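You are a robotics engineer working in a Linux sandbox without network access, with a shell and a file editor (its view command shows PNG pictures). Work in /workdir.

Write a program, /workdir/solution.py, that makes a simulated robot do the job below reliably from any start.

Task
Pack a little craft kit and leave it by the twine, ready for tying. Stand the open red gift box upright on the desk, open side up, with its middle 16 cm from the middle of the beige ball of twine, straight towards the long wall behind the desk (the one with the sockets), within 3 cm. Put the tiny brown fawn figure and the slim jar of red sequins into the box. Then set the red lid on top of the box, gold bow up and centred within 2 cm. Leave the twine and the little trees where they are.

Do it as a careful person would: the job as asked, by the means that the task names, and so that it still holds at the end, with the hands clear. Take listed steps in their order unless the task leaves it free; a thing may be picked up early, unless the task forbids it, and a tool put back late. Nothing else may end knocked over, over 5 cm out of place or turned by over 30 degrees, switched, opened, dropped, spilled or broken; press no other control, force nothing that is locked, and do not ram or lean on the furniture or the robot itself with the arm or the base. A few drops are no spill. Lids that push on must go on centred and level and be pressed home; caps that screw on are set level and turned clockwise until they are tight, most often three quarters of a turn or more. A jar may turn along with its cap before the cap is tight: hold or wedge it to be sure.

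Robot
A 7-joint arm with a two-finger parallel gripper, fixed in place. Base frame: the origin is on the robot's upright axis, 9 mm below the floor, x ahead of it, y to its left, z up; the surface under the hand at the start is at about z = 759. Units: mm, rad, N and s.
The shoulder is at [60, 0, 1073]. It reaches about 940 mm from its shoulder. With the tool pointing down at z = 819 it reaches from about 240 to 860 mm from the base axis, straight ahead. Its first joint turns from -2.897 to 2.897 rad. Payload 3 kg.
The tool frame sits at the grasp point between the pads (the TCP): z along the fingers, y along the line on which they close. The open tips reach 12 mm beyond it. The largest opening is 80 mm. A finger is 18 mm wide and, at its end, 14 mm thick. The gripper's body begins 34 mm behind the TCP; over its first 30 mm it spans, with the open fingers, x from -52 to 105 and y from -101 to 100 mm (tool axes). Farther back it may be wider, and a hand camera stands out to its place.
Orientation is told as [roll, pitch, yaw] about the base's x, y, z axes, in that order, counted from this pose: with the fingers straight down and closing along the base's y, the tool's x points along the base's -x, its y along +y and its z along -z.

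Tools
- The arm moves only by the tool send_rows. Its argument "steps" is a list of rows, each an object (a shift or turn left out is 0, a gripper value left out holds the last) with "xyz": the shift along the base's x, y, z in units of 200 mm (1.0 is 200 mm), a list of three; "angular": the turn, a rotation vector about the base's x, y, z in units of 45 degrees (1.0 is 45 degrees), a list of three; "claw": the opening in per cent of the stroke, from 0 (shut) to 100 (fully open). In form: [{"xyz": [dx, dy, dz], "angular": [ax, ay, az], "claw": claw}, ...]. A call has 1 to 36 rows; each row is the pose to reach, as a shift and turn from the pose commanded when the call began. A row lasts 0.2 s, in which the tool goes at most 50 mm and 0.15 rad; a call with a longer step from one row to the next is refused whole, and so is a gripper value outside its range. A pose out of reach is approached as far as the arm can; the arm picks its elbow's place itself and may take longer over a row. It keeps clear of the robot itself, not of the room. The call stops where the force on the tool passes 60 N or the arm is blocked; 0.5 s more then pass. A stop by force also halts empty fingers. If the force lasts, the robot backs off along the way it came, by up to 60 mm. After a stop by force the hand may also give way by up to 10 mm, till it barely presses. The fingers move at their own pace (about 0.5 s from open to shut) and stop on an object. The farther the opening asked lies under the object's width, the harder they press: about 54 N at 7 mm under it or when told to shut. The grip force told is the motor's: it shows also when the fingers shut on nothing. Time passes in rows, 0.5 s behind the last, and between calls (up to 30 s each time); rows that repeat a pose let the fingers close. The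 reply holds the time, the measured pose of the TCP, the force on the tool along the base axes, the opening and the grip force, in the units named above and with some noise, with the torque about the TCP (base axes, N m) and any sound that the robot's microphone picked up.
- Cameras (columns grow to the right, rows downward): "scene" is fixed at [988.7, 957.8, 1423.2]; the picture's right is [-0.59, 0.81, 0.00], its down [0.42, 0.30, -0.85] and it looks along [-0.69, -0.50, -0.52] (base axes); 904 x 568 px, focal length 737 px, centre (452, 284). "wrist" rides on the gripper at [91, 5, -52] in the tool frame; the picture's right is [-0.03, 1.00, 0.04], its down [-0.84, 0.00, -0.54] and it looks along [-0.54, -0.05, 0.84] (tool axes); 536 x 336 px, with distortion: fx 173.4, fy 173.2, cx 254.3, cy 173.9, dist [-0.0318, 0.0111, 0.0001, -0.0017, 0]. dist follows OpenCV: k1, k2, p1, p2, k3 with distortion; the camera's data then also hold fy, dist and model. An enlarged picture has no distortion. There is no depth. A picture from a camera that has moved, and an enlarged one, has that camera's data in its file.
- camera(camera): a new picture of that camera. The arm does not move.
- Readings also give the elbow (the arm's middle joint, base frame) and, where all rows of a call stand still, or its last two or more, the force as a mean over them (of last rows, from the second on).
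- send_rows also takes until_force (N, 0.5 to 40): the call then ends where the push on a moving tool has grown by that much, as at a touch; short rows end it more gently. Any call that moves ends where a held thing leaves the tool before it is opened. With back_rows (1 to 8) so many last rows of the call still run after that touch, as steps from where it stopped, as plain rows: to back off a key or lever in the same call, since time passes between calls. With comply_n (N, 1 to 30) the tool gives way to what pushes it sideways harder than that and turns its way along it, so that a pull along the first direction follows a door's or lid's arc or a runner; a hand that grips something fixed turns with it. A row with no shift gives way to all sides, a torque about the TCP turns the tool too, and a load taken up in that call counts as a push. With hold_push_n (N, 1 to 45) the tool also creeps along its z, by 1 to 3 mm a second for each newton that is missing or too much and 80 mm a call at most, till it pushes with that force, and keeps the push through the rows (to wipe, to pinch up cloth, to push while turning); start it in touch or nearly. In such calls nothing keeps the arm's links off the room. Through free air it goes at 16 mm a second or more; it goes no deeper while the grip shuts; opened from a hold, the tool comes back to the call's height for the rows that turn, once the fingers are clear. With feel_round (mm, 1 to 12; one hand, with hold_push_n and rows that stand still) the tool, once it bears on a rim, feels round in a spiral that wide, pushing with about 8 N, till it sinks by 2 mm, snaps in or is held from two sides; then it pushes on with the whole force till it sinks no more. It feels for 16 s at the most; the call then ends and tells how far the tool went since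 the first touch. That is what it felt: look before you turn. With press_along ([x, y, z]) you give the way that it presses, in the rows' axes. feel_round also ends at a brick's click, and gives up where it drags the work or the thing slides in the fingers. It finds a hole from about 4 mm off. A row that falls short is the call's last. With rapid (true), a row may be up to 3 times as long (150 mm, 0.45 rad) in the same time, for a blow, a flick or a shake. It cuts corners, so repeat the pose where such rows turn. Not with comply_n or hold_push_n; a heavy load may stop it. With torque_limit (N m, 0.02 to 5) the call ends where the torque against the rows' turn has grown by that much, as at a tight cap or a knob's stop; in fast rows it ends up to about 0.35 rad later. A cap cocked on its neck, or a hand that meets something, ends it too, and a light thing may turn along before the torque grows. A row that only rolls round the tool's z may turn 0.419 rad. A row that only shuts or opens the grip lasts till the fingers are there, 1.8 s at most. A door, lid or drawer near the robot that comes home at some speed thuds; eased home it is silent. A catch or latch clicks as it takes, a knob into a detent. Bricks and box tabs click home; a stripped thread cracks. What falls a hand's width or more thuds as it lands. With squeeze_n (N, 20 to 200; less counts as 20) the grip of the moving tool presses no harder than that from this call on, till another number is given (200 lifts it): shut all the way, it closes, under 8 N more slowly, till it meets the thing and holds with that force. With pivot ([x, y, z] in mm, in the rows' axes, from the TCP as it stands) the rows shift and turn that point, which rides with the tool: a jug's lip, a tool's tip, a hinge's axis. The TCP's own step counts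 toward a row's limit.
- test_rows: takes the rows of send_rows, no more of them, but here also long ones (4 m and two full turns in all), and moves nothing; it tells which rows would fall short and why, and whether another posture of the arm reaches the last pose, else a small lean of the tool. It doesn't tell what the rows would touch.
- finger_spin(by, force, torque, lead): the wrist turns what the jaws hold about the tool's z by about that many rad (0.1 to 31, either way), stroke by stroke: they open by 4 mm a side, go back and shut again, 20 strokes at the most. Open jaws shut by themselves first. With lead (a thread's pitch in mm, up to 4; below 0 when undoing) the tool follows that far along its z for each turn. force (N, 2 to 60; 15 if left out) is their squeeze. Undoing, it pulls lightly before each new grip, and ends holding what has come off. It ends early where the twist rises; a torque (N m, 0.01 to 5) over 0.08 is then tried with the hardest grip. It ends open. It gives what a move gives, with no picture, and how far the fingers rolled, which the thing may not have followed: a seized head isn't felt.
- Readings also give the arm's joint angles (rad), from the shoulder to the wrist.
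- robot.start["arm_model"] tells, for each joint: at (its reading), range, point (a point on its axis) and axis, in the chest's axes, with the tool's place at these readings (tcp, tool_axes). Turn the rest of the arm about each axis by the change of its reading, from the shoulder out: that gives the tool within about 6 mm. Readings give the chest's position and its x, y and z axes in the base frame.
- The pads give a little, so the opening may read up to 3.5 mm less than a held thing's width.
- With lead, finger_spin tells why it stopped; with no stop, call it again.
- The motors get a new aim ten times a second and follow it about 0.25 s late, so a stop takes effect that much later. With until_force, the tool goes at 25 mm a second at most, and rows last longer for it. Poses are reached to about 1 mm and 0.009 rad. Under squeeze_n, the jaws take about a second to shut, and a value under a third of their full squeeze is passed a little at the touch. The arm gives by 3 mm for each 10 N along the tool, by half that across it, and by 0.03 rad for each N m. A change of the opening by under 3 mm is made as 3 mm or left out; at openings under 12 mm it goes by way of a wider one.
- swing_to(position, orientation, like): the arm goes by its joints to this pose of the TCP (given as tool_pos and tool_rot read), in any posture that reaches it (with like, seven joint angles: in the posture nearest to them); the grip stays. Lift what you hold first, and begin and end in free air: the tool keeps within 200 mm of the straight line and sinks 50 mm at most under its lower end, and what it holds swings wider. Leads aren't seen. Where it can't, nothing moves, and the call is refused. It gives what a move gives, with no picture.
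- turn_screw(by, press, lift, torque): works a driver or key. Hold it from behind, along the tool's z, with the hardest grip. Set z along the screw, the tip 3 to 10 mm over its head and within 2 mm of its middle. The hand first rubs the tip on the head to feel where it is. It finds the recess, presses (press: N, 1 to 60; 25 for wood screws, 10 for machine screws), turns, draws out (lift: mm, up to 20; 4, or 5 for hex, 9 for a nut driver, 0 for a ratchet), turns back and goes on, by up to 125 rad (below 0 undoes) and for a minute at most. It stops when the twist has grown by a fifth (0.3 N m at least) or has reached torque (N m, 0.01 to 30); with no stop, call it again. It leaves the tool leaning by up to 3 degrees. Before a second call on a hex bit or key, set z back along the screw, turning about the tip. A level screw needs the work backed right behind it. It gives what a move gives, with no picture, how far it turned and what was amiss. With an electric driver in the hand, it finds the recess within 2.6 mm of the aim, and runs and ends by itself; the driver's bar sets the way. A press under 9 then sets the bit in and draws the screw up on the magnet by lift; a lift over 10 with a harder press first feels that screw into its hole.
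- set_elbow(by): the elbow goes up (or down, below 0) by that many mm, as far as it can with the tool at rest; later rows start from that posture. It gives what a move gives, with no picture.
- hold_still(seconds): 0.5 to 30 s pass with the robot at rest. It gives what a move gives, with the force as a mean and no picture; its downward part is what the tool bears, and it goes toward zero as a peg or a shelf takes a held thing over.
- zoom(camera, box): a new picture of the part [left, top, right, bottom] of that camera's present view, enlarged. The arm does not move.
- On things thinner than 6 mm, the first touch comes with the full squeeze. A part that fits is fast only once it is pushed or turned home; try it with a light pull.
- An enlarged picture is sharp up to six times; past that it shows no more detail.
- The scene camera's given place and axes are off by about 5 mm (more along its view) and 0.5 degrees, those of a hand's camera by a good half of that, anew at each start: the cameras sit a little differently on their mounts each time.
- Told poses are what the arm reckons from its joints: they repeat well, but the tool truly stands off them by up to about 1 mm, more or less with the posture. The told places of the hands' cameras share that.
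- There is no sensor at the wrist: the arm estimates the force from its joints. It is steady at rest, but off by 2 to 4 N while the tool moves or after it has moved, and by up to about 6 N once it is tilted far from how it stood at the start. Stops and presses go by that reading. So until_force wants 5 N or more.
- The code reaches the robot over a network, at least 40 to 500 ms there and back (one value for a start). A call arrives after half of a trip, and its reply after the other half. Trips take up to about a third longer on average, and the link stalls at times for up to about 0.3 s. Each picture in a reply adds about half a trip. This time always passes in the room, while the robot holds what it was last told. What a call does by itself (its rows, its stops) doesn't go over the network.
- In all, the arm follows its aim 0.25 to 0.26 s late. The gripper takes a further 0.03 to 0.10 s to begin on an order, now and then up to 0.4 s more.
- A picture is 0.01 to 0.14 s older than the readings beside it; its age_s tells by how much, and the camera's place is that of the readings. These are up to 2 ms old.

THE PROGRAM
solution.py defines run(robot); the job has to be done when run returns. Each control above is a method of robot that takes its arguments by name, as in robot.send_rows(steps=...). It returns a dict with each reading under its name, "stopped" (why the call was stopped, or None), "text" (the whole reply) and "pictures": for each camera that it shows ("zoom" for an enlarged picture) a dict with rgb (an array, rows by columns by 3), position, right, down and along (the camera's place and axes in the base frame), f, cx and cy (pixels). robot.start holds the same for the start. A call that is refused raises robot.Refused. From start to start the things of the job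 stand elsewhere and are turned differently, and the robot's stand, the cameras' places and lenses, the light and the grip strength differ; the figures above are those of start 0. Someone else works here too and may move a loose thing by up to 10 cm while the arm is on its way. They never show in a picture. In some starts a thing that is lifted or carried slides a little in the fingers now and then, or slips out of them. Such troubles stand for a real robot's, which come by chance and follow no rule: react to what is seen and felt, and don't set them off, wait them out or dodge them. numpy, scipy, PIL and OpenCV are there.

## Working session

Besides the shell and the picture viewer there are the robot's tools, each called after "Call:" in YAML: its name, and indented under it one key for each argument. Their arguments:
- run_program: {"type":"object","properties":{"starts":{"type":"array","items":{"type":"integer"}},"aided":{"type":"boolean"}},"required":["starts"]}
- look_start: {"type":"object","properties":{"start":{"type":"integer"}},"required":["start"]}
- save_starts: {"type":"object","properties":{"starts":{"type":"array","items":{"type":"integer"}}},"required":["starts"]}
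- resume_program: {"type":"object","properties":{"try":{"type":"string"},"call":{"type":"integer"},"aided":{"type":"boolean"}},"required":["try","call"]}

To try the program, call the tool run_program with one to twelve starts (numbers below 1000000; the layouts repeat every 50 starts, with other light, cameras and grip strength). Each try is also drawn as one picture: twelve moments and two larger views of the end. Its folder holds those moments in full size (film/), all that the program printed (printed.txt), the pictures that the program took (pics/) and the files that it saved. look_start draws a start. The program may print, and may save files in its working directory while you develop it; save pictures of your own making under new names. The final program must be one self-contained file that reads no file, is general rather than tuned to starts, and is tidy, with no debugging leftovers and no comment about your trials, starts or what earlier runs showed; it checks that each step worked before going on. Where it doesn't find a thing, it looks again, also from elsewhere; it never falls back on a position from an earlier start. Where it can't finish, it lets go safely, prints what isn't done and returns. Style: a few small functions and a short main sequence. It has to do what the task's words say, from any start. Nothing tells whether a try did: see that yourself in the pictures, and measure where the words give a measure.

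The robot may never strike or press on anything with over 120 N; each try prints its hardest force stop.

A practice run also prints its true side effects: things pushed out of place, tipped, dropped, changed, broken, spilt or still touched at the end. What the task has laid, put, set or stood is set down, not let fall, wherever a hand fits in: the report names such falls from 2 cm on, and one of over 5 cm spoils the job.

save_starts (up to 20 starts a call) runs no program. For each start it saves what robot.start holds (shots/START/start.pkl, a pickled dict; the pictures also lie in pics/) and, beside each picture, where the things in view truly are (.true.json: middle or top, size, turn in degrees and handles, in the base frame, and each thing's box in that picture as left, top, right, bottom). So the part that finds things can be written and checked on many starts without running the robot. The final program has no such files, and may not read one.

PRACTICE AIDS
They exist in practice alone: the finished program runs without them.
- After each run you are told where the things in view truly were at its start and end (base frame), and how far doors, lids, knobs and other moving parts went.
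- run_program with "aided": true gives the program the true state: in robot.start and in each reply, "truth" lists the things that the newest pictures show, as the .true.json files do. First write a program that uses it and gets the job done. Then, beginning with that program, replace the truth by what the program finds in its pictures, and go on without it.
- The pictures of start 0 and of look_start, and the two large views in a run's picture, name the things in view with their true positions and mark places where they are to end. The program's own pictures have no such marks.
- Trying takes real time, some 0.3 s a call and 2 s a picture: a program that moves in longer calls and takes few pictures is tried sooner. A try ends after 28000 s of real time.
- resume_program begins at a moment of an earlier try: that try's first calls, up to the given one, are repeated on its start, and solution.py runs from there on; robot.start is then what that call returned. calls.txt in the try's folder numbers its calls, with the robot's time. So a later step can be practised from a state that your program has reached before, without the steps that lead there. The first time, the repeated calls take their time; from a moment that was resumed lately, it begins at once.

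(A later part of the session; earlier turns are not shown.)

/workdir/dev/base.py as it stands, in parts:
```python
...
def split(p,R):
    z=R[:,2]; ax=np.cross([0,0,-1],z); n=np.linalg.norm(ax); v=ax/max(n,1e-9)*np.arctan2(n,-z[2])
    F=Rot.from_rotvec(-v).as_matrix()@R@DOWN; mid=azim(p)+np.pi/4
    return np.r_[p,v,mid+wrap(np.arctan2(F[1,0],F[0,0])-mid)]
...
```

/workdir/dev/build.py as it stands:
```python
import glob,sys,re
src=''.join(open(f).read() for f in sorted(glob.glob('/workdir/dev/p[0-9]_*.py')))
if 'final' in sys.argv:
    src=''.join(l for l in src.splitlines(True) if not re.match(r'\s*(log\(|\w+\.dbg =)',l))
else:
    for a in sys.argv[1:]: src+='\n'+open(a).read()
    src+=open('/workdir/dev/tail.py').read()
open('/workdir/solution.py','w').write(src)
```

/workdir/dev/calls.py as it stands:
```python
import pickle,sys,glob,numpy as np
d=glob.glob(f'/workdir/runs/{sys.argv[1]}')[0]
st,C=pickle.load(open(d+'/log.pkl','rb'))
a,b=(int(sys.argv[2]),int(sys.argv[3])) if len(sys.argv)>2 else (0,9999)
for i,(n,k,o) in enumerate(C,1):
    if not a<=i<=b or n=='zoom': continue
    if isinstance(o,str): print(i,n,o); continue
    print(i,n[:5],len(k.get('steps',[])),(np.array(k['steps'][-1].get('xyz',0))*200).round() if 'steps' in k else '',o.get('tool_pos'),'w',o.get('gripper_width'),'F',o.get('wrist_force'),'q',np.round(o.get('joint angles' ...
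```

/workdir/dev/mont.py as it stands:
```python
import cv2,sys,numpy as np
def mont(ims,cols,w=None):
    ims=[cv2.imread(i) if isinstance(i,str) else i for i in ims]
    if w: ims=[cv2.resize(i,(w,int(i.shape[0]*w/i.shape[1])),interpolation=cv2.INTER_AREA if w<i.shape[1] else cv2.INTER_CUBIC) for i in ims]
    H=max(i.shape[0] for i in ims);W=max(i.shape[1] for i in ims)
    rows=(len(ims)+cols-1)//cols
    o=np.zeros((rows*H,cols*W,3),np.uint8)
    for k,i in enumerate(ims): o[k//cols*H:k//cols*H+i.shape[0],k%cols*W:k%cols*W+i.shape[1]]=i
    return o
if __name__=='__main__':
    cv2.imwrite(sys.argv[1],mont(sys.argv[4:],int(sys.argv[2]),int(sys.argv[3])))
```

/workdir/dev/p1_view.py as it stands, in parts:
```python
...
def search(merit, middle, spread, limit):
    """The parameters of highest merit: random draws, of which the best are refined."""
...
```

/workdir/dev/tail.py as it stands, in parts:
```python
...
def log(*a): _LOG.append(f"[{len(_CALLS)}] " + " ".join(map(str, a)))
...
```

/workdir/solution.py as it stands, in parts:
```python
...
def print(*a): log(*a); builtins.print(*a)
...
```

```bash
cd /workdir/dev; cat p5_arm.py; head -c 14000 p6_job.py
```

```text
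# ---------------------------------------------------------------- the arm

class Arm:
    """The robot and its last readings."""

    def __init__(self, robot):
        self.robot, self.mount = robot, np.zeros(6)
        self.taken_from = None    # while it holds a thing, the pose in which it took it
        self.note(robot.start)
        self.lens = View(robot.start["pictures"]["wrist"])
        self.eye, self.sight = (self.lens.eye - self.place) @ self.axes, self.lens.axes @ self.axes

    def note(self, reply):
        self.place, self.width = np.array(reply["tool_pos"], float), reply["gripper_width"]
        self.axes = Rotation.from_euler("xyz", reply["tool_rot"]).as_matrix() @ FINGERS_DOWN
        self.elbow_is_up = abs(reply["joint angles"][2]) < 0.7
        slipped = "left the tool" in (reply["stopped"] or "") and reply["grasp_force"] < 5
        if self.taken_from and (slipped or self.width < 1):
            self.taken_from = None
            raise Setback("a thing slipped out of the fingers")
        return reply["stopped"]

    def twist_to(self, axes):
        return Rotation.from_matrix(axes @ self.axes.T).as_rotvec()

    def follow(self, places, axes, step, **options):
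        """Goes straight from place to place, turning on the last stretch."""
        rows = []
        for start, end in zip([self.place, *places], places):
            twist = self.twist_to(axes) if axes is not None and end is places[-1] else np.zeros(3)
            count = min(int(max(np.linalg.norm(end - start) / step, np.linalg.norm(twist) / 0.1)) + 1, 36 - len(rows))
            rows += [dict(xyz=((start + share * (end - start) - self.place) / 200).tolist(),
                          angular=(share * twist / (np.pi / 4)).tolist()) for share in np.arange(1, count + 1) / count]
        return self.note(self.robot.send_rows(steps=rows, **options))

    def move(self, place, axes=None, step=22, via=()):
        """Goes to a pose through free air."""
        if self.follow([*via, place], axes, step) or np.linalg.norm(place - self.place) > 25:
            raise Setback("the arm did not get where it should")

    def feel(self, place, axes=None, step=5):
        """Goes slowly towards a pose until something is felt twice at one place; tells how far short it stopped."""
        for _ in range(4):
            before = self.place
            if not self.follow([place], axes, step, until_force=6) or np.linalg.norm(self.place - before) < 3:
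                break
            log("  again", (self.place - place).round(1))
        log("  feel", bool(_CALLS[-1][2]["stopped"]), (self.place - place).round(1))
        return np.linalg.norm(place - self.place)

    def swing(self, place, axes):
        """Goes to a pose by the joints, if it can with the elbow up and the wrist unwound."""
        pose = dict(position=place.tolist(), orientation=Rotation.from_matrix(axes @ FINGERS_DOWN).as_euler("xyz").tolist())
        try:
            reply = self.robot.swing_to(**pose, like=np.array(posture(place, axes)[0]).tolist())
        except self.robot.Refused:
            log("swing refused")
            reply = self.robot.swing_to(**pose)
        if self.note(reply):
            raise Setback("the arm was stopped on its way")

    def grip(self, width, squeeze=20):
        """Opens or shuts the fingers; tells their opening after that."""
        self.note(self.robot.send_rows(steps=[dict(claw=float(width / 0.8))] * 2, squeeze_n=squeeze))
        log("  grip", width, self.width)
        return self.width

    def take(self, name, squeeze=20):
        """Shuts the fingers on a thing and checks its width."""
        least, most = GRIP_WIDTHS[name]
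        if not least < self.grip(0, squeeze) < most:
            raise Setback(f"the fingers missed the {name}")
        self.taken_from = self.place, self.axes

    def shed(self, opening):
        """Lets go of a thing, and shuts the fingers again to feel that it does not cling to one."""
        self.taken_from = None
        for _ in range(4):
            self.grip(opening)
            if self.grip(0) < 1:
                break

    def view(self, target=None, half=None):
        """The hand camera's whole view, or the part within `half` of a target."""
        size = np.array(self.lens.open.shape[::-1])
        middle = margin = size / 2
        if target is not None:
            local = self.sight @ ((target - self.place) @ self.axes - self.eye)
            margin = size * min(half * self.lens.f / max(local[2], 1) / size[1], 0.5)
            middle = np.clip(self.lens.centre + self.lens.f * local[:2] / max(local[2], 1), margin, size - margin)
        box = np.r_[middle - margin, middle + margin].astype(int).tolist()
        view = View(self.robot.zoom(camera="wrist", box=box)["pictures"]["zoom"])
        view.correct(self.mount)
        for block in hand_blocks(self.width)[:7]:
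            view.hide(self.place + block.reshape(-1, 3) @ self.axes.T)
        return view


# ---------------------------------------------------------------- looking round

class Bench:
    """The arm at the desk, and what has been seen there."""

    LOOKOUTS = [(30, 420), (200, 420), (370, 300), (260, 95), (150, 70), (30, 70), (30, 245), (200, 245)]
    FARTHER = [(30, 630), (30, 840), (200, 840), (200, 630), (390, 840), (390, 660), (390, 480)]

    def __init__(self, robot):
        self.arm = Arm(robot)
        self.desk = self.box = self.lid = self.twine = None
        self.packed, self.underway = {}, {}    # by name, the poses in which things are let go in the box
        self.covered, self.strokes = np.array(False), 0
        self.sidesteps = itertools.cycle((0, -0.2, 0.2, -0.1, 0.1))

    def survey(self):
        """Finds the desk and measures how the hand camera sits."""
        scene = View(self.arm.robot.camera(camera="scene")["pictures"]["scene"])
        rays = scene.ray(np.argwhere(scene.red > np.percentile(scene.red, 99))[:, ::-1])
        red = np.median(scene.eye + rays * (ROUGH_DESK_Z + 30 - scene.eye[2]) / rays[:, 2:], 0) - 30 * UP
        self.arm.grip(80)
        views = self.overview(azimuth(red) + np.array([-0.6, -0.15, 0.3, 0.75]))
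        self.desk = Desk(views, red)
        middle = self.desk.place(150, 350, 340)
        self.arm.swing(middle, hand_axes(azimuth(middle) + QUARTER))
        views.append(self.arm.view())
        self.first_views = self.close_views = self.scan(self.LOOKOUTS)
        self.arm.mount = find_mount(views + self.close_views)
        self.wide_views = views
        self.refit_desk(red)
        self.arm.mount[2] += self.desk.z - self.touch_desk()
        self.refit_desk(red)
        self.lid = spot_lid(views, self.desk)

    def refit_desk(self, inside):
        for view in self.wide_views + self.close_views:
            view.correct(self.arm.mount)
        self.desk = Desk(self.wide_views + self.close_views, inside)
        log("mount", self.arm.mount.round(3).tolist(), "desk", self.desk.z.round(1), np.degrees(self.desk.yaw).round(1))

    def bare_spot(self, views):
        """The middle of the widest bare patch of the desk within easy reach."""
        floor = grid(self.desk.place(250, self.desk.depth / 2), 480, 5)
        bare = blend(views, [view.plain() & (view.warm > 0.05) for view in views], floor) > 0.55
        handy = np.abs(apart(floor, SHOULDER) - 560) < 200
        log("bare", (ndimage.distance_transform_edt(bare & self.desk.holds(floor)) * handy).max().round() * 5)
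        return floor[peak(ndimage.distance_transform_edt(bare & self.desk.holds(floor)) * handy)]

    def touch_desk(self):
        """The desk's height, felt with the finger tips."""
        spot = self.bare_spot(self.wide_views)
        log("touch at", self.desk.local(spot).round())
        self.travel(spot + 200 * UP, hand_axes(azimuth(spot)))
        self.arm.grip(20)
        self.arm.feel(spot + 36 * UP)
        short = self.arm.feel(spot - 4 * UP, step=1.5)
        height = self.arm.place[2] - 12
        let_go(self, 20)
        if not 4 < short < 28:
            raise Setback("the desk was not felt where it was seen")
        return height

    def overview(self, azimuths):
        """Views from high up, taken from other stands each time."""
        views = []
        for yaw in azimuths + next(self.sidesteps):
            self.travel(at_height(SHOULDER + 400 * heading(yaw), ROUGH_DESK_Z + 460), hand_axes(yaw))
            views.append(self.arm.view())
        return views

    def open_azimuths(self):
        return azimuth(self.desk.place(250, 0.65 * self.desk.depth)) + np.array([-0.45, 0, 0.45])

    def in_the_open(self, place):
        """The nearest place where the hand can turn freely."""
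        return in_range(place + np.maximum([-np.inf, 230, 230] - self.desk.local(place), 0) @ self.desk.axes, 0, 750)

    def travel(self, place, axes):
        """Goes to a pose above the things on the desk; large turns and changes of posture are made well off the wall."""
        arm = self.arm
        if self.desk is None:
            return arm.swing(place, axes)
        if np.linalg.norm(arm.twist_to(axes)) < 0.6 and arm.elbow_is_up:
            arm.move(place, axes)
        if np.linalg.norm(arm.twist_to(axes)) > 0.1 or not arm.elbow_is_up:
            arm.move(self.in_the_open(arm.place))
            arm.swing(self.in_the_open(place), axes)
            arm.move(place, axes)

    def look_down(self, place):
        """Brings the camera over a place; for one far off or by the wall, the hand is turned round and leant out."""
        yaw, eye = azimuth(place), at_height(in_range(place, 310, 900), self.desk.z + 260)
        if apart(eye, SHOULDER) > 650 or self.desk.local(eye)[1] < 150:
            axes = hand_axes(yaw + 2.9, 0.55 * heading(yaw))
        else:
            axes, eye = hand_axes(yaw), eye - 50 * heading(yaw)
        self.travel(eye - axes @ self.arm.eye, axes)

    def scan(self, lookouts):
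        views = []
        for lookout in lookouts:
            self.look_down(self.desk.place(*lookout))
            views += [self.arm.view(), self.arm.view(self.desk.place(*lookout), 125)]
        return views

    def inspect(self, place, half):
        """Enlarged views of a place; near the wall, from the nearest lookout and halfway to the next two."""
        if self.desk.local(place)[1] > 280:
            return self.face(place, half)
        views, stands = [], sorted((self.desk.place(*at) for at in self.LOOKOUTS), key=lambda stand: apart(stand, place))
        for stand in stands[2::-1]:
            self.look_down((stand + stands[0]) / 2)
            views.append(self.arm.view(place, half))
        return views

    def check_box(self):
        """Counts a thing that was on its way as packed if something coloured has come onto the box's pale floor."""
        middle = at_height(self.box.top, self.desk.z + BOX_FLOOR)
        floor = grid(middle, BOX_HALF - 7, 1, self.desk.yaw + wrap(self.box.yaw - self.desk.yaw, QUARTER))
        covered = []
        for side in (45, -45):
            self.look_down(middle + side * heading(azimuth(middle) + QUARTER))
            view = self.arm.view(middle, 110)
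            rust = view.sample(view.rust, floor)
            covered.append(rust > np.percentile(rust, 40) + 0.1)
        log("gain", (covered & ~self.covered).sum((1, 2)))
        if (covered & ~self.covered).sum((1, 2)).max() > 25:
            self.packed.update(self.underway)
        self.covered, self.underway = ndimage.maximum_filter(covered, (1, 9, 9)), {}

    def box_is_in_place(self):
        """Whether a glance from where the hand is shows much of the box's rim where it was."""
        view, box = self.arm.view(self.box.top, 100), self.box
        _, falls = edge_rays(view, view.pale, *square_outline([*box.top, box.yaw, box.half], view.eye), 7)
        log("rim", (falls > 0.04).sum(1))
        return np.sum(falls > 0.04) > 42

    def face(self, place, half):
        """Two views of a place in the open, from the left and from the right."""
        views = []
        for side in (60, -60):
            stand = in_range(place, 340, 760) + side * heading(azimuth(place) + QUARTER)
            self.travel(at_height(stand, self.desk.z + 250), hand_axes(azimuth(place)))
            views.append(self.arm.view(place, half))
        return views

    def find(self, last, spot, measure):
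        """Measures a thing where it was last seen; if it is not there, looks over the desk for it."""
        try:
            return measure(spot(self.wide_views, self.desk) if last is None else last)
        except Setback as e:
            log("refind", e)
            return measure(spot(self.overview(self.open_azimuths()), self.desk))

    def find_box(self):
        self.box = self.find(self.box, spot_box, lambda box: fit_box(self.face(box.top, 115), box))
        log("box", self.box.top.round(1), np.degrees(self.box.yaw).round(1))
        return self.box

    def find_lid(self):
        self.lid = self.find(self.lid, spot_lid, lambda lid: fit_lid(self.face(lid.top, 130), lid))
        log("lid", self.lid.top.round(1), np.degrees(self.lid.yaw).round(1))
        return self.lid

    def find_goal(self):
        """Where the top of the box belongs."""
        desk = self.desk
        self.twine = self.find(self.twine, lambda views, _: spot_twine(views, desk, desk.place(300, desk.depth / 2), 480, 2.5),
                               lambda twine: spot_twine(self.face(twine, 70), desk, twine, 40, 1))
        log("twine", self.twine.round(1))
        return at_height(self.twine + TWINE_TO_BOX * desk.to_wall, desk.z + BOX_HEIGHT)

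    def examine(self, spot, rough, thing):
        """Measures a likely spot from close by. It counts for more if the first scan did not show it."""
        def patch(step):
            return grid(at_height(thing.middle, self.desk.z), 25 + thing.length / 2, step)

        before, _ = spot(self.first_views, patch(2), apart(patch(2), thing.middle) < 10)
        views = self.inspect(at_height(thing.middle, (thing.middle[2] + self.desk.z) / 2), 30 + thing.length)
        contrast, thing = spot(views, patch(0.7), apart(patch(0.7), thing.middle) < 20)
        log("cand %.2f was %.2f close %.2f" % (rough, before, contrast), self.desk.local(thing.middle).round(), np.degrees(thing.yaw).round(), thing.length)
        return contrast + 0.15 * (before < 0.4 * rough), thing

    def find_small(self, name):
        """Scans for the jar or the fawn, first by the wall, then farther out."""
        spot, sure = {"jar": (spot_jar, 0.62), "fawn": (spot_fawn, 0.44)}[name]
        desk, found, self.close_views = self.desk, [], []
        floor = grid(desk.place(300, desk.depth / 2), desk.depth / 2 + 8, 2, desk.yaw)
        free = desk.holds(floor - 5 * desk.to_wall)
        for middle, radius in ((self.box.top, 60), (self.lid.top, 70), (self.twine, 90)):
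            free &= apart(floor, middle) > radius
        for lookouts in (self.LOOKOUTS, self.FARTHER):
            self.close_views += self.scan(lookouts)
            allowed = free & np.any([apart(floor, desk.place(*lookout)) < 165 for lookout in lookouts], 0)
            for _ in range(5):
                rough, thing = spot(self.close_views, floor, allowed)
                allowed &= apart(floor, thing.middle) > 40
                found.append(self.examine(spot, rough, thing))
                if found[-1][0] > sure:
                    return found[-1][1]
        if strongest(found)[0] < sure - 0.08:
            raise Setback(f"the {name} was not found")
        return strongest(found)[1]

    def known_heights(self, floor):
        """The heights of the box's walls, the twine and the packed things on a grid of the desk."""
        across = np.abs((floor - self.box.top) @ turn(self.box.yaw * UP))[..., :2].max(-1) - self.box.half
        heights = [BOX_HEIGHT * (np.abs(across - 1) < 2.5), 78 * (apart(floor, self.twine) < 42)]
        heights += [(place[2] + 9 - self.desk.z) * (apart(floor, place) < 24) for place, *_ in self.packed.values()]
        return np.max(heights, 0)

    def room_round(self, thing):
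        floor = grid(at_height(thing.middle, self.desk.z), 200, CELL)
        heights = carve_heights(self.wide_views + self.close_views, self.desk, floor)
        heights[apart(floor, thing.middle) < thing.length / 2 + 7] = 0
        return Room(self.desk, floor, np.maximum(heights, self.known_heights(floor)))


# ---------------------------------------------------------------- the steps

def carry_box(bench, box, goal):
    """Takes the box by a wall, carries it low past the twine and sets it down square to the desk."""
    arm, desk = bench.arm, bench.desk
    twist = wrap(desk.yaw - box.yaw, QUARTER)
    normals = heading(box.yaw + QUARTER * np.arange(4))
    cramped = np.maximum([90 - apart(box.top + 85 * normals, bench.twine), 320 - apart(box.top + 65 * normals, SHOULDER)], 0)
    normal = normals[np.argmin(cramped.sum(0) + np.exp((apart(goal + 65 * normals, SHOULDER) - 700) / 30))]
    yaw = handy_yaw(yaw_of(normal) + QUARTER, box.top, np.pi)
    wall = (box.half + 1) * normal - 22 * UP
    bench.travel(box.top + wall + 60 * UP, hand_axes(yaw))
    arm.grip(26)
    if arm.feel(box.top + wall) > 8:
        raise Setback("the fingers did not pass the box's wall")
    arm.take("box", 25)
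    abreast = box.top + (goal - box.top) @ desk.to_wall * desk.to_wall
    lift = 40 if (box.top - bench.twine) @ desk.to_wall > 0 and desk.local(box.top)[1] > desk.local(goal)[1] - 20 else 95
    for middle, turned in ((box.top, 0), (abreast, 0), (goal, twist)):
        arm.move(middle + turn(turned * UP) @ wall + lift * UP, hand_axes(yaw + turned))
    arm.feel(arm.place - (lift + 5) * UP)
    bench.box = Square(goal, box.yaw + twist, box.half)
    let_go(bench, 20)


def let_go(bench, opening):
    """Opens the fingers and rises clear of everything."""
    arm = bench.arm
    arm.taken_from = None
    arm.grip(opening)
    arm.move(at_height(arm.place, max(bench.desk.z + 180, arm.place[2])))
    arm.grip(80)


def place_box(bench):
    """Sees to it that the box stands at its place, and tells that place."""
    goal = bench.find_goal()
    if apart(bench.find_box().top, goal) > 12:
        carry_box(bench, bench.box, goal)
        if apart(bench.find_box().top, goal) > 12:
            raise Setback("the box is not at its place")
    return goal


def lower_hand(bench, place, axes, opening=None):
    """Comes in from the open and feels straight down to a pose among the things; tells how far short it stopped."""
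    arm, above = bench.arm, place + 135 * UP
    bench.travel(bench.in_the_open(above), axes)
    if opening:
        arm.grip(opening)
    arm.move(above + 20 * UP - 25 * bench.desk.to_wall)
    arm.feel(above, axes)
    arm.feel(place + 20 * UP, axes)
    return arm.feel(place, axes)


def take(bench, name, grasp):
    """Grips the jar or the fawn; for a thing that lies flat, the finger tips go right down to the desk."""
    if lower_hand(bench, gra
```

```bash
cd /workdir/dev; tail -c +13800 p6_job.py; cat tail.py
```

```text
    return arm.feel(place, axes)


def take(bench, name, grasp):
    """Grips the jar or the fawn; for a thing that lies flat, the finger tips go right down to the desk."""
    if lower_hand(bench, grasp.place, grasp.axes, grasp.opening) > 11:
        raise Setback(f"the hand met something on its way to the {name}")
    if np.min(grasp.place[2] + hand_balls(grasp.opening)[:, :3] @ grasp.axes[2]) < bench.desk.z + 2.5:
        bench.arm.feel(grasp.place - 4 * UP, grasp.axes, 1)
    bench.arm.take(name)


def stow(bench, name, release):
    """Brings the thing in the hand down into the box, lets it go and looks that it is there."""
    arm = bench.arm
    bench.travel(release.place + 125 * UP, release.axes)
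    if not bench.box_is_in_place():
        raise Setback("the box has been moved")
    if arm.feel(release.place, release.axes) > 25:
        raise Setback(f"the {name} did not go into the box")
    bench.underway = {name: release._replace(place=arm.place)}
    if name == "fawn":
        arm.shed(release.opening)
    let_go(bench, release.opening)
    bench.check_box()
    if name not in bench.packed:
        raise Setback(f"the {name} is not to be seen in the box")


def pack(bench, name, thing, room, grasp):
    if grasp.gap < LEAST_GAP:
        raise Setback(f"the hand has no room to take the {name}")
    floor = grid(at_height(bench.box.top, bench.desk.z), 200, CELL)
    release = plan_release(floor, bench.known_heights(floor), bench.box, thing, grasp)
    up, out = plan_lift(room, grasp, release.place)
    take(bench, name, grasp)
    bench.underway = {name: release}
    bench.arm.move(out, via=[up])
    stow(bench, name, release)


def right_jar(bench, jar, room):
    """Takes a lying jar to the bare desk; if the hand has room to grip it aslant by its cap end, it is stood up there."""
    arm, spot = bench.arm, bench.bare_spot(bench.overview(bench.open_azimuths()))
    yaw, across = cap_yaw(bench.inspect(jar.middle, 90), jar), azimuth(spot) + QUARTER
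    place, axes = jar.middle + 28 * heading(yaw) + 3 * UP, hand_axes(yaw, -np.pi / 4 * heading(yaw))
    gap = room.clearance(place[None], axes[None], hand_balls(JAR_OPENING))[0] - overreach(place, axes)
    log("slant gap %.1f" % gap, bench.desk.local(spot).round())
    if gap > 0:
        grasp, down = Grasp(place, axes, JAR_OPENING, gap, None), hand_axes(across, np.pi / 4 * heading(across))
    else:
        grasp = plan_grasp(room, jar, JAR_OPENING, 150)
        down = turn((across - yaw) * UP) @ grasp.axes
    take(bench, "jar", grasp)
    arm.move(arm.place + 150 * UP)
    bench.travel(spot + 190 * UP, down)
    arm.feel(spot + 10 * UP, down)
    let_go(bench, JAR_OPENING)


def pack_jar(bench):
    place_box(bench)
    for moves_left in (2, 1, 0):
        if "jar" in bench.packed:
            break
        jar = bench.find_small("jar")
        room = bench.room_round(jar)
        if jar.length > jar.width and moves_left:
            right_jar(bench, jar, room)
        else:
            pack(bench, "jar", jar, room, plan_grasp(room, jar, JAR_OPENING, 150))


def rake(bench, room, fawn):
    """Borrows the jar from the box to push the fawn a little way towards where the hand can take it."""
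    arm, grasp = bench.arm, bench.packed["jar"]
    foot = (at_height(grasp.place, bench.desk.z + BOX_FLOOR) - grasp.place) @ grasp.axes
    first, last, axes = plan_stroke(room, fawn, roomy_spot(room, fawn, min(FAWN_OPENINGS)), foot, UP @ grasp.axes)
    take(bench, "jar", grasp)
    bench.underway, bench.covered = {"jar": bench.packed.pop("jar")}, np.array(False)
    arm.move(grasp.place + 130 * UP)
    if lower_hand(bench, first, axes) < 6:
        arm.feel(last, axes, 3)
    back = arm.place + 5 * unit(first - last) + 5 * UP
    arm.move(back + 130 * UP, via=[back])
    stow(bench, "jar", grasp)


def pack_fawn(bench):
    pack_jar(bench)
    while "fawn" not in bench.packed:
        fawn = bench.find_small("fawn")
        room = bench.room_round(fawn)
        grasp = max((plan_grasp(room, fawn, opening, 12) for opening in FAWN_OPENINGS), key=lambda grasp: min(grasp.gap, 2))
        by_the_trees = bench.desk.local(fawn.middle)[1] < 170
        if bench.strokes < STROKES and grasp.gap < (1 - bench.strokes / 2 if by_the_trees else LEAST_GAP):
            bench.strokes += 1
            rake(bench, room, fawn)
        else:
            pack(bench, "fawn", fawn, room, grasp)


def grip_knot(bench, top, axes):
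    """Feels down onto the bow in the middle of the lid's top and grips its knot."""
    arm, knot = bench.arm, top + 10 * axes[:, 2] * [1, 1, 0]
    bench.travel(at_height(knot, bench.desk.z + 190), axes)
    arm.grip(40)
    if not 2 < arm.feel(knot + 2 * UP, axes) < 19:
        raise Setback("the fingers missed the lid")
    arm.move(arm.place + 2 * UP)
    arm.take("lid", 30)


def lay_lid_flat(bench, lid):
    """Takes a lid that has come to lie askew and lays it on the bare desk."""
    arm, spot = bench.arm, bench.bare_spot(bench.overview(bench.open_azimuths()))
    yaw = handy_yaw(lid.yaw + BOW_TURN, lid.top, np.pi)
    grip_knot(bench, lid.top + 20 * np.cross(lid.tilt, UP), turn(lid.tilt) @ hand_axes(yaw))
    arm.move(at_height(arm.place, bench.desk.z + 190))
    bench.travel(spot + 190 * UP, hand_axes(yaw))
    arm.feel(spot + 30 * UP)
    bench.lid = lid._replace(top=spot + LID_HEIGHT * UP)
    let_go(bench, 40)


def fetch_lid(bench, lid, box):
    """Brings the lid round the twine; tells the middle of its mouth in the tool frame and the axes that square it."""
    arm, top = bench.arm, at_height(lid.top, bench.desk.z + LID_HEIGHT)
    floor = grid(at_height(top, bench.desk.z), 200, CELL)
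    axes, twist = plan_lid(Room(bench.desk, floor, bench.known_heights(floor)), lid, box)
    grip_knot(bench, top, axes)
    hang, knot_width = turn(twist * UP) @ (arm.place - top), arm.width
    arm.move(arm.place + 130 * UP)
    bench.travel(at_height(bench.twine - 125 * bench.desk.axes[0], arm.place[2]), turn(twist * UP) @ axes)
    if arm.width < knot_width - 1:
        raise Setback("the lid has slid in the fingers")
    held = fit_held_lid(arm.view(), Square(arm.place - hang, lid.yaw + twist, LID_HALF))
    log("held", (held.top - arm.place + hang).round(1), np.degrees(held.yaw - lid.yaw - twist).round(1), np.round(held.half, 1))
    mouth = (at_height(held.top, arm.place[2] - hang[2] - LID_HEIGHT) - arm.place) @ arm.axes
    return mouth, turn(wrap(box.yaw - held.yaw, QUARTER) * UP) @ arm.axes


def seat_lid(bench, box, mouth, level):
    """Hooks one corner of the tilted lid over the box, nudges the box into it, levels the lid and presses it home."""
    arm = bench.arm
    corner = min(heading(box.yaw + QUARTER * np.arange(0.5, 4)), key=lambda way: way @ bench.desk.axes[:2].sum(0))
    bench.travel(box.top + 8 * corner + 33 * UP - level @ mouth, level)
    for aside, height, tilt in ((8, 25, 0.17), (8, 5, 0.17), (-6, 5, 0.17), (-9, -3, 0), (-9, -36, 0)):
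        axes = turn(tilt * np.cross(UP, corner)) @ level
        short = arm.feel(box.top + aside * corner + height * UP - axes @ mouth, axes, 3)
    if not 3 < short < 20:
        raise Setback("the lid did not go on")


def close_box(bench):
    if not any(lies_level(bench.find_lid(), bench.desk.z + LID_HEIGHT) for _ in range(2)):
        lay_lid_flat(bench, bench.lid)
    goal = place_box(bench)
    seat_lid(bench, bench.box, *fetch_lid(bench, bench.find_lid(), bench.box))
    bench.lid = bench.lid._replace(top=bench.box.top)
    let_go(bench, 40)
    lid = bench.find_lid()
    log("closed", (lid.top - goal).round(1))
    if not lies_level(lid, goal[2] + 2) or apart(lid.top, goal) > 25:
        raise Setback("the lid does not sit on the box at its place")


def recover(bench):
    """Puts back what the hand still holds and brings the hand up."""
    arm = bench.arm
    if arm.taken_from:
        place, axes = arm.taken_from
        arm.move(at_height(arm.place, max(arm.place[2], place[2] + 140)), step=15)
        bench.travel(place + 140 * UP, axes)
        arm.feel(place, axes)
    if bench.desk:
        let_go(bench, min(arm.width + 14, 80))
    if bench.underway:
        bench.check_box()


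STEPS = [("look over the desk", Bench.survey), ("stand the box by the twine", place_box),
         ("put the jar into the box", pack_jar), ("put the fawn into the box", pack_fawn),
         ("set the lid on the box", close_box)]


def attempt(bench, step):
    """Does a step; after a setback, frees the hand and tries anew. Tells whether it worked."""
    for tried in range(TRIES):
        try:
            if tried:
                recover(bench)
            step(bench)
            return True
        except (Setback, bench.arm.robot.Refused) as setback:
            print(f"Setback: {setback}.")
    return False


def run(robot):
    bench = Bench(robot)
    for index, (_, step) in enumerate(STEPS):
        if not attempt(bench, step):
            attempt(bench, recover)
            print("Not done: " + "; ".join(name for name, _ in STEPS[index:]) + ".")
            return
    print("The kit is packed.")

import pickle, traceback, builtins
_LOG, _CALLS = [], []
def log(*a): _LOG.append(f"[{len(_CALLS)}] " + " ".join(map(str, a)))
def print(*a): log(*a); builtins.print(*a)
class _Rec:
    def __init__(s, r):
        s.r = r; s.start = dict(r.start); s.Refused = r.Refused
        if "wrist" not in s.start["pictures"]: s.start["pictures"] = r.camera(camera="wrist")["pictures"]
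    def __getattr__(s, n):
        def f(**k):
            if len(_CALLS) > 1500: raise RuntimeError("too many calls")
            try: o = getattr(s.r, n)(**k)
            except s.Refused as e:
                _CALLS.append((n, k, str(e))); raise
            _CALLS.append((n, k, o)); return o
        return f
_run = run
def run(robot):
    try: _run(_Rec(robot))
    except Exception: log(traceback.format_exc()); print(traceback.format_exc()[-120:])
    import resource, time; log("rss", resource.getrusage(0).ru_maxrss // 1024, "cpu", round(time.process_time()))
    open("log.txt", "w").write("\n".join(_LOG) + "\n")
    pickle.dump((robot.start, _CALLS), open("log.pkl", "wb"))
```

```bash
cd /workdir/dev; cp ../solution.py /tmp/solution_dev_048.py; mkdir -p bak048; cp p[0-9]_*.py bak048/; python3 build.py final; cp ../solution.py /tmp/final0.py; python3 build.py; wc /tmp/final0.py; awk 'length>120 {print FILENAME": "FNR": "length": "$0}' /tmp/final0.py | cut -d: -f2-; cat ed.py; cat > unused.py <<'E'
import ast,sys,collections
src=open(sys.argv[1]).read(); t=ast.parse(src)
loads=collections.Counter(n.id for n in ast.walk(t) if isinstance(n,ast.Name) and isinstance(n.ctx,ast.Load))
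attrs=collections.Counter(n.attr for n in ast.walk(t) if isinstance(n,ast.Attribute) and isinstance(n.ctx,ast.Load))
import builtins
top=set()
for n in t.body:
    if isinstance(n,(ast.FunctionDef,ast.ClassDef)):
        top.add(n.name)
        if isinstance(n,ast.ClassDef):
            for m in n.body:
                if isinstance(m,ast.FunctionDef) and not attrs[m.name] and m.name!='__init__': print('unused method',m.name)
    elif isinstance(n,ast.Assign):
        top|={x.id for x in ast.walk(n) if isinstance(x,ast.Name) and isinstance(x.ctx,ast.Store)}
    elif isinstance(n,(ast.Import,ast.ImportFrom)): top|={a.asname or a.name for a in n.names}
print('unused top',[x for x in top if not loads[x]])
for n in ast.walk(t):
    if isinstance(n,ast.Attribute) and isinstance(n.ctx,ast.Store) and not attrs[n.attr]: print('unused attr',n.attr)
def funcs(body):
    for n in body:
        if isinstance(n,ast.FunctionDef): yield n
        elif isinstance(n,ast.ClassDef): yield from funcs(n.body)
for f in funcs(t.body):
    st={x.id for x in ast.walk(f) if isinstance(x,ast.Name) and isinstance(x.ctx,ast.Store)}|{x.arg for x in ast.walk(f) if isinstance(x,ast.arg)}|{x.name for x in ast.walk(f) if isinstance(x,(ast.ExceptHandler,ast.FunctionDef)) and x.name and x is not f}
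    ld={x.id for x in ast.walk(f) if isinstance(x,ast.Name) and isinstance(x.ctx,ast.Load)}
    if st-ld-{'_','self'}: print(f.name,'unused',st-ld-{'_','self'})
    if ld-st-top-set(dir(builtins)): print(f.name,'UNDEFINED',ld-st-top-set(dir(builtins)))
E
python3 unused.py /tmp/final0.py
```

```text
 1294  7938 63152 /tmp/final0.py
 190: 121:         """Votes from 0 to 1 for the orange-brown pixels that are no part of something large and red, nor of its glow."""
 302: 121:         beyond = [grid((near + 200) * along + side * leftward + self.z * UP, 60, 10) for side in (left + 90, right - 90)]
 303: 122:         pale = [blend(views, [np.log(view.light) - 10 * view.warm for view in views], points).mean() for points in beyond]
 325: 123:         _, yaw, near = max(edge(azimuth(inside) + off, apart(points, inside) < 1000) for off in np.arange(-0.9, 0.9, 0.02))
 441: 121:     levels = np.array([grid(at_height(centre, desk.z + height), half, step) for height in np.arange(60, 84, 1.5 * step)])
 444: 126:         plans = [cv2.GaussianBlur(view.sample(light, points, np.nan), (0, 0), 2 / step) for view, light in zip(views, lights)]
 478: 126:     column = np.min([ndimage.gaussian_filter(blend(views, crimson, floor + height * UP), 6 / step) for height in (12, 40)], 0)
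 683: 123:                 + np.minimum(way, 16) - 0.03 * np.hypot(x, y) - 0.07 * shift @ room.desk.to_wall - 8 * (1 + axes[:, 2, 2]))
 709: 124:         gap = np.min([room.clearance(first, axes, balls), room.clearance(last, axes, balls), room.distance(pushed) - 10], 0)
 714: 128:     best = search(merit, [0, 0, 0, yaw_of(goal - thing.middle), 28, 30], [0.25, 0.15, 0.15, 0.25, 3, 10], [7, 1, 1, 1.4, 6, 14])
 722: 124:     """The hand's axes for taking the lid by its knot, and the turn that squares it with the box, leaning only for reach."""
 786: 124:         pose = dict(position=place.tolist(), orientation=Rotation.from_matrix(axes @ FINGERS_DOWN).as_euler("xyz").tolist())
 905: 121:         """Goes to a pose above the things on the desk; large turns and changes of posture are made well off the wall."""
 936: 121:         views, stands = [], sorted((self.desk.place(*at) for at in self.LOOKOUTS), key=lambda stand: apart(stand, place))
 989: 127:         self.twine = self.find(self.twine, lambda views, _: spot_twine(views, desk, desk.place(300, desk.depth / 2), 480, 2.5),
 1045: 125:     cramped = np.maximum([90 - apart(box.top + 85 * normals, bench.twine), 320 - apart(box.top + 65 * normals, SHOULDER)], 0)
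 1055: 121:     lift = 40 if (box.top - bench.twine) @ desk.to_wall > 0 and desk.local(box.top)[1] > desk.local(goal)[1] - 20 else 95
 1133: 122:     """Takes a lying jar to the bare desk; if the hand has room to grip it aslant by its cap end, it is stood up there."""
 1183: 124:         grasp = max((plan_grasp(room, fawn, opening, 12) for opening in FAWN_OPENINGS), key=lambda grasp: min(grasp.gap, 2))
def sub(f,*pairs):
    s=open('/workdir/dev/'+f).read()
    for a,b in zip(pairs[::2],pairs[1::2]):
        assert s.count(a)==1,(s.count(a),a)
        s=s.replace(a,b)
    open('/workdir/dev/'+f,'w').write(s)
def cut(f,start,end,new):
    s=open('/workdir/dev/'+f).read(); i=s.index(start); j=s.index(end,i+1) if end else len(s)
    open('/workdir/dev/'+f,'w').write(s[:i]+new+s[j:])
unused top ['run']
outline unused {'eye'}
square_outline unused {'eye'}
find unused {'e'}
```

```bash
cd /workdir/dev; grep -v "feel\|grip\|again" ../runs/048_start151/log.txt | cut -c1-150
```

```text
[42] mount [-2.988, -2.246, -1.306, -0.001, -0.004, -0.006] desk 748.2 4.2
[42] bare 115.0
[42] touch at [377. 510.   0.]
[50] mount [-2.988, -2.246, -2.507, -0.001, -0.004, -0.006] desk 749.1 4.2
[54] twine [648.4 -35.  825.6]
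[58] box [427.6  18.5 846.9] 10.3
[74] box [637.  124.7 847.4] 3.9
[78] twine [649.4 -35.  822.6]
[82] box [636.7 124.5 848. ] 3.9
[118] cand 0.34 was 0.34 close 0.58 [323. 107.  75.] 0.0 29.0
[124] cand 0.30 was -0.00 close 0.09 [250. 467.  14.] 74.0 60
[128] cand 0.29 was 0.00 close 0.07 [244. 498.  14.] 97.0 60
[132] cand 0.19 was 0.05 close 0.09 [252. 557.  14.] 103.0 60
[136] cand 0.18 was 0.00 close 0.11 [385. 455.  14.] 0.0 60
[165] cand 0.32 was 0.00 close 0.34 [202. 804.  14.] 52.0 60
[169] cand 0.27 was 0.00 close 0.28 [205. 917.  14.] 120.0 60
[173] cand 0.26 was 0.08 close 0.22 [306. 792.  14.] 0.0 60
[177] cand 0.25 was -0.00 close 0.12 [260. 458.  75.] 0.0 29.0
[181] cand 0.23 was 0.02 close 0.09 [252. 569.  14.] 149.0 60
[181] grasp gap 12.1 mid [-0. -0.  6.] lean 2 roll 0.00 along 0.92
[181] release rise [0.] z [-0.01 -0.04 -1.  ] [ -6. -37. -26.]
[181] lift 25 [   7. -250.    0.]
[193] rim [27 11 30 30]
[204] gain [320  87]
[208] twine [648.4 -35.  825.6]
[212] box [636.8 124.8 848.2] 3.9
[248] cand 0.34 was 0.38 close 0.47 [54. 91. 16.] 34.0 21.0
[248] grasp gap 5.6 mid [-1. -0.  3.] lean 19 roll 0.11 along 0.20
[248] grasp gap 7.9 mid [-1. -0.  3.] lean 24 roll 0.10 along 0.15
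[248] release rise [48.6] z [-0. -0. -1.] [  0.  -0. -36.]
[248] lift 100 [ 145. -203.    0.]
[263] rim [30 30 30 30]
[275] gain [34 52]
[279] lidfit 0.86 [617.08, -222.91, 777.33, -1.4, -0.0, -0.04]
[279] lid [ 617.1 -222.9  777.3] -80.5
[283] twine [648.4 -35.  824.1]
[287] box [636.7 124.8 847.9] 3.9
[293] lidfit 0.85 [616.95, -223.06, 777.33, 1.73, -0.01, -0.03]
[293] lid [ 616.9 -223.1  777.3] 99.4
[293] lid plan 13.5 [ 0.  0. -1.] 1.47
[301] Setback: the fingers missed the lid.
[310] lidfit 0.84 [582.6, -163.95, 776.32, -1.43, -0.09, -0.06]
[310] lid [ 582.6 -164.   776.3] -81.9
[314] twine [648.4 -35.  824.1]
[318] box [637.  124.5 847.6] 3.9
[322] lidfit 0.85 [582.53, -164.49, 777.11, 1.73, -0.01, -0.03]
[322] lid [ 582.5 -164.5  777.1] 99.1
[322] lid plan 13.5 [ 0.  0. -1.] 1.48
[335] held [-1.6  0.9  0.9] -0.8 68.5
[349] lidfit 0.84 [643.89, 117.99, 851.08, 0.09, 0.03, 0.04]
[349] lid [643.9 118.  851.1] 5.1
[349] closed [ 7.1 -6.6  5. ]
[349] The kit is packed.
[349] rss 336 cpu 61
```

```bash
cd /workdir/dev; python3 - <<'E'
import glob,re
J=[];F=[]
for f in sorted(glob.glob('../runs/0[34]*_start*/log.txt')):
    if int(f[8:11])<36: continue
    for l in open(f):
        m=re.search(r'cand ([-\d.]+) was ([-\d.]+) close ([-\d.]+) (\[.*\]) ([-\d.]+) ([\d.]+)',l)
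        if m:
            (F if m[6]=='21.0' else J).append((float(m[3]),f[8:].split('/')[0],m[4],m[6],m[1],m[2]))
print('jar'); 
for j in sorted(J):
    if 0.25<j[0]<0.78: print(j)
print(len(J),[j[0] for j in sorted(J)])
print('fawn')
for j in sorted(F):
    if 0.25<j[0]<0.5: print(j)
print(len(F))
E
```

```text
jar
(0.26, '036_start15', '[312. 907.  14.]', '60', '0.29', '0.00')
(0.26, '036_start15', '[313. 907.  14.]', '60', '0.29', '0.00')
(0.26, '036_start15', '[313. 908.  14.]', '60', '0.28', '0.00')
(0.26, '036_start15', '[410. 407.  75.]', '29.0', '0.23', '0.28')
(0.28, '036_start15', '[281. 842.  14.]', '60', '0.32', '0.25')
(0.28, '036_start15', '[413. 406.  75.]', '29.0', '0.23', '0.23')
(0.28, '036_start15', '[413. 406.  75.]', '29.0', '0.26', '0.23')
(0.28, '048_start151', '[205. 917.  14.]', '60', '0.27', '0.00')
(0.29, '036_start15', '[280. 839.  14.]', '60', '0.34', '0.25')
(0.29, '036_start15', '[281. 839.  14.]', '60', '0.34', '0.28')
(0.29, '036_start15', '[281. 841.  14.]', '60', '0.33', '0.28')
(0.29, '036_start15', '[282. 839.  14.]', '60', '0.34', '0.26')
(0.29, '036_start15', '[282. 840.  14.]', '60', '0.33', '0.28')
(0.29, '036_start15', '[282. 841.  14.]', '60', '0.34', '0.26')
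(0.29, '036_start15', '[411. 407.  75.]', '29.0', '0.27', '0.28')
(0.29, '036_start15', '[412. 405.  75.]', '29.0', '0.28', '0.28')
(0.29, '036_start15', '[412. 406.  75.]', '29.0', '0.28', '0.28')
(0.29, '036_start15', '[412. 406.  75.]', '29.0', '0.28', '0.28')
(0.29, '036_start15', '[412. 406.  75.]', '29.0', '0.30', '0.28')
(0.3, '036_start15', '[279. 817.  14.]', '60', '0.26', '0.37')
(0.3, '036_start15', '[279. 817.  14.]', '60', '0.27', '0.37')
(0.3, '036_start15', '[412. 406.  75.]', '29.0', '0.25', '0.28')
(0.3, '036_start15', '[412. 406.  75.]', '29.0', '0.30', '0.28')
(0.3, '036_start15', '[413. 406.  75.]', '29.0', '0.25', '0.28')
(0.31, '036_start15', '[279. 817.  14.]', '60', '0.27', '0.37')
(0.32, '036_start15', '[278. 819.  14.]', '60', '0.28', '0.34')
(0.32, '036_start15', '[278. 820.  14.]', '60', '0.28', '0.34')
(0.32, '036_start15', '[280. 820.  14.]', '60', '0.28', '0.33')
(0.33, '036_start15', '[280. 820.  14.]', '60', '0.29', '0.33')
(0.34, '048_start151', '[202. 804.  14.]', '60', '0.32', '0.00')
(0.58, '048_start151', '[323. 107.  75.]', '29.0', '0.34', '0.34')
(0.69, '036_start15', '[190. 602.  14.]', '60', '0.21', '0.00')
(0.73, '040_start22', '[297.  85.  75.]', '29.0', '0.48', '0.47')
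(0.73, '048_start70', '[298.  90.  75.]', '29.0', '0.43', '0.39')
(0.75, '036_start15', '[300. 215.  14.]', '60', '0.41', '0.38')
(0.75, '040_start23', '[291. 102.  75.]', '29.0', '0.52', '0.52')
134 [0.04, 0.04, 0.05, 0.05, 0.05, 0.05, 0.05, 0.05, 0.07, 0.09, 0.09, 0.09, 0.11, 0.11, 0.12, 0.12, 0.12, 0.12, 0.13, 0.13, 0.13, 0.13, 0.15, 0.15, 0.15, 0.15, 0.15, 0.15, 0.15, 0.16, 0.16, 0.17, 0.17, 0.18, 0.18, 0.19, 0.19, 0.2, 0.21, 0.21, 0.21, 0.21, 0.21, 0.21, 0.21, 0.21, 0.21, 0.22, 0.22, 0.22, 0.24, 0.25, 0.25, 0.25, 0.25, 0.26, 0.26, 0.26, 0.26, 0.28, 0.28, 0.28, 0.28, 0.29, 0.29, 0.29, 0.29, 0.29, 0.29, 0.29, 0.29, 0.29, 0.29, 0.29, 0.3, 0.3, 0.3, 0.3, 0.3, 0.31, 0.32, 0.32, 0.32, 0.33, 0.34, 0.58, 0.69, 0.73, 0.73, 0.75, 0.75, 0.82, 0.82, 0.82, 0.83, 0.84, 0.85, 0.86, 0.86, 0.86, 0.87, 0.87, 0.88, 0.88, 0.88, 0.88, 0.89, 0.89, 0.89, 0.89, 0.89, 0.89, 0.89, 0.89, 0.89, 0.9, 0.9, 0.9, 0.9, 0.9, 0.91, 0.91, 0.91, 0.91, 0.91, 0.92, 0.92, 0.92, 0.92, 0.92, 0.92, 0.92, 0.92, 0.93]
fawn
(0.29, '037_start15', '[345. 927.  16.]', '21.0', '0.04', '0.00')
(0.29, '037_start15', '[347. 927.  16.]', '21.0', '0.04', '0.00')
(0.29, '037_start15', '[347. 927.  16.]', '21.0', '0.04', '0.00')
(0.3, '037_start15', '[345. 928.  16.]', '21.0', '0.04', '0.00')
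(0.3, '037_start15', '[349. 924.  28.]', '21.0', '0.04', '0.00')
(0.3, '040_start20', '[330. 852.  28.]', '21.0', '0.06', '0.00')
(0.31, '037_start15', '[346. 927.  16.]', '21.0', '0.04', '0.00')
(0.31, '037_start15', '[347. 927.  16.]', '21.0', '0.04', '0.00')
(0.31, '037_start15', '[347. 927.  16.]', '21.0', '0.04', '0.00')
(0.31, '037_start15', '[433. 590.  16.]', '21.0', '0.06', '0.04')
(0.31, '037_start15', '[445. 583.  28.]', '21.0', '0.05', '0.04')
(0.31, '037_start15', '[445. 583.  28.]', '21.0', '0.06', '0.04')
(0.32, '037_start15', '[430. 593.  16.]', '21.0', '0.05', '0.04')
(0.33, '037_start15', '[180.  92.   4.]', '21.0', '0.06', '0.01')
(0.33, '040_start20', '[334. 853.  28.]', '21.0', '0.08', '0.00')
(0.33, '040_start20', '[345. 854.  28.]', '21.0', '0.06', '0.00')
(0.34, '037_start15', '[180.  92.   4.]', '21.0', '0.06', '0.01')
(0.37, '039_start65', '[163.  91.   4.]', '21.0', '0.15', '0.01')
(0.37, '039_start65', '[176.  86.   4.]', '21.0', '0.13', '0.02')
(0.38, '037_start15', '[251.  69.   4.]', '21.0', '0.10', '0.00')
(0.38, '037_start15', '[251.  70.   4.]', '21.0', '0.10', '0.00')
(0.38, '037_start15', '[251.  70.   4.]', '21.0', '0.11', '0.00')
(0.38, '039_start65', '[176.  86.   4.]', '21.0', '0.14', '0.01')
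(0.39, '037_start15', '[251.  69.   4.]', '21.0', '0.11', '0.00')
(0.39, '037_start15', '[251.  70.   4.]', '21.0', '0.10', '0.00')
(0.39, '037_start15', '[251.  70.   4.]', '21.0', '0.11', '0.00')
(0.39, '040_start20', '[339. 853.  28.]', '21.0', '0.06', '0.00')
(0.4, '038_start15', '[238.  19.   4.]', '21.0', '0.09', '0.00')
(0.4, '040_start20', '[339. 854.  28.]', '21.0', '0.08', '0.00')
(0.4, '044_start35', '[379. 399.   4.]', '21.0', '0.26', '0.00')
(0.41, '038_start58', '[154.  58.   4.]', '21.0', '0.18', '0.00')
(0.41, '038_start58', '[243.  25.   4.]', '21.0', '0.18', '0.00')
(0.41, '038_start65', '[231.  81.   4.]', '21.0', '0.18', '0.02')
(0.41, '038_start65', '[231.  81.   4.]', '21.0', '0.19', '0.02')
(0.41, '039_start115', '[248.  62.   4.]', '21.0', '0.18', '0.00')
(0.41, '039_start65', '[208.  70.   4.]', '21.0', '0.15', '0.00')
(0.42, '038_start58', '[153.  57.   4.]', '21.0', '0.17', '0.00')
(0.42, '038_start58', '[158.  58.   4.]', '21.0', '0.18', '0.00')
(0.42, '038_start65', '[238.  75.   4.]', '21.0', '0.20', '0.00')
(0.42, '039_start115', '[161.  58.   4.]', '21.0', '0.29', '0.00')
(0.42, '039_start115', '[248.  62.   4.]', '21.0', '0.18', '0.00')
(0.42, '039_start115', '[282.  62.   4.]', '21.0', '0.21', '0.03')
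(0.42, '044_start31', '[339. 229.  28.]', '21.0', '0.36', '0.00')
(0.43, '037_start15', '[212.  81.   4.]', '21.0', '0.09', '0.00')
(0.43, '037_start8', '[246.  17.   4.]', '21.0', '0.23', '0.00')
(0.43, '038_start65', '[256.  63.   4.]', '21.0', '0.15', '0.00')
(0.43, '039_start108', '[144.  54.   4.]', '21.0', '0.18', '0.00')
(0.43, '039_start108', '[186.  28.   4.]', '21.0', '0.17', '0.00')
(0.43, '039_start115', '[206.  51.   4.]', '21.0', '0.16', '0.00')
(0.43, '039_start65', '[274.  66.   4.]', '21.0', '0.17', '0.01')
(0.44, '037_start8', '[180.  26.   4.]', '21.0', '0.26', '0.00')
(0.44, '038_start65', '[280.  62.   4.]', '21.0', '0.22', '0.00')
(0.44, '039_start108', '[240.  32.   4.]', '21.0', '0.18', '0.00')
(0.44, '039_start65', '[242.  64.   4.]', '21.0', '0.23', '0.00')
(0.44, '044_start35', '[368. 380.   4.]', '21.0', '0.20', '0.00')
(0.44, '048_start150', '[129.  53.   4.]', '21.0', '0.14', '0.00')
(0.45, '037_start8', '[131.  55.   4.]', '21.0', '0.25', '0.00')
(0.45, '038_start58', '[196.  40.   4.]', '21.0', '0.12', '0.00')
(0.45, '038_start58', '[286.  41.  16.]', '21.0', '0.12', '0.10')
(0.45, '040_start29', '[311. 134.   4.]', '21.0', '0.30', '0.00')
(0.45, '048_start150', '[175.  33.   4.]', '21.0', '0.21', '0.06')
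(0.46, '040_start29', '[317. 127.   4.]', '21.0', '0.36', '0.01')
(0.47, '037_start14', '[351.  99.   4.]', '21.0', '0.31', '0.27')
(0.47, '040_start29', '[322. 123.   4.]', '21.0', '0.37', '0.02')
(0.47, '048_start151', '[54. 91. 16.]', '21.0', '0.34', '0.38')
(0.48, '038_start15', '[202.  37.   4.]', '21.0', '0.10', '0.00')
(0.48, '044_start34', '[236.  36.   4.]', '21.0', '0.29', '0.17')
(0.48, '044_start35', '[310. 274.   4.]', '21.0', '0.32', '0.00')
(0.48, '044_start35', '[333. 302.   4.]', '21.0', '0.32', '0.00')
(0.48, '044_start35', '[333. 302.   4.]', '21.0', '0.32', '0.00')
(0.48, '044_start35', '[333. 302.   4.]', '21.0', '0.33', '0.00')
(0.48, '044_start35', '[333. 302.   4.]', '21.0', '0.36', '0.00')
(0.49, '044_start35', '[334. 304.   4.]', '21.0', '0.37', '0.00')
(0.49, '048_start81', '[364.  72.  16.]', '21.0', '0.32', '0.37')
310
```

```bash
cd /workdir/dev; cat pics.py; python3 calls.py 048_start151 110 119
```

```text
import pickle,sys,glob,numpy as np,cv2
from mont import mont
ims=[]
for a in sys.argv[2:]:
    if 'start' in a: st,C=pickle.load(open(glob.glob(f'/workdir/runs/{a}')[0]+'/log.pkl','rb')); continue
    lo,hi=(list(map(int,a.split('-')))*2)[:2] if '-' in a else (int(a),int(a))
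    for i in range(lo,hi+1):
        n,k,o=C[i-1]
        if n in('zoom','camera'):
            im=np.ascontiguousarray(list(o['pictures'].values())[0]['rgb'][...,::-1]); cv2.putText(im,str(i),(5,20),0,.6,(255,0,0),2); ims.append(im)
cv2.imwrite('/tmp/a.png',mont(ims,int(sys.argv[1]),min(536,1600//int(sys.argv[1]))))
111 send_ 2 [  1. -14.  24.] [540.6, 402.1, 978.8] w 79.8 F [-0.5, 2.1, -0.4] q [0.8, 0.3, -0.1, 1.9, 0.0, 0.9, -0.0] 
112 swing 0  [484.8, 398.8, 979.6] w 79.8 F [1.2, -0.5, -0.6] q [0.6, 0.1, 0.2, 2.4, -0.0, 0.1, -2.9] 
113 send_ 4 [ -3.  42. -65.] [482.5, 440.6, 914.1] w 79.8 F [1.7, -0.2, 2.9] q [0.9, 0.3, -0.1, 2.3, -0.1, -0.1, -2.8] 
115 send_ 4 [-29.  80.   1.] [452.8, 521.5, 914.4] w 79.8 F [0.2, 0.7, -1.8] q [0.9, 0.4, -0.0, 2.2, -0.1, 0.0, -2.7] 
117 send_ 3 [55. -6.  0.] [506.5, 515.5, 915.1] w 79.8 F [-0.6, 1.3, -0.5] q [0.9, 0.5, -0.0, 2.1, -0.1, 0.0, -2.8] 
119 send_ 6 [   8. -115.   64.] [515.1, 400.3, 978.6] w 79.8 F [1.6, 0.6, -0.5] q [0.4, 0.2, 0.4, 2.4, 0.1, 0.1, -3.1] 
```

```bash
cd /workdir/dev; python3 pics.py 3 048_start151 114 116 118
```

```text
(no output)
```

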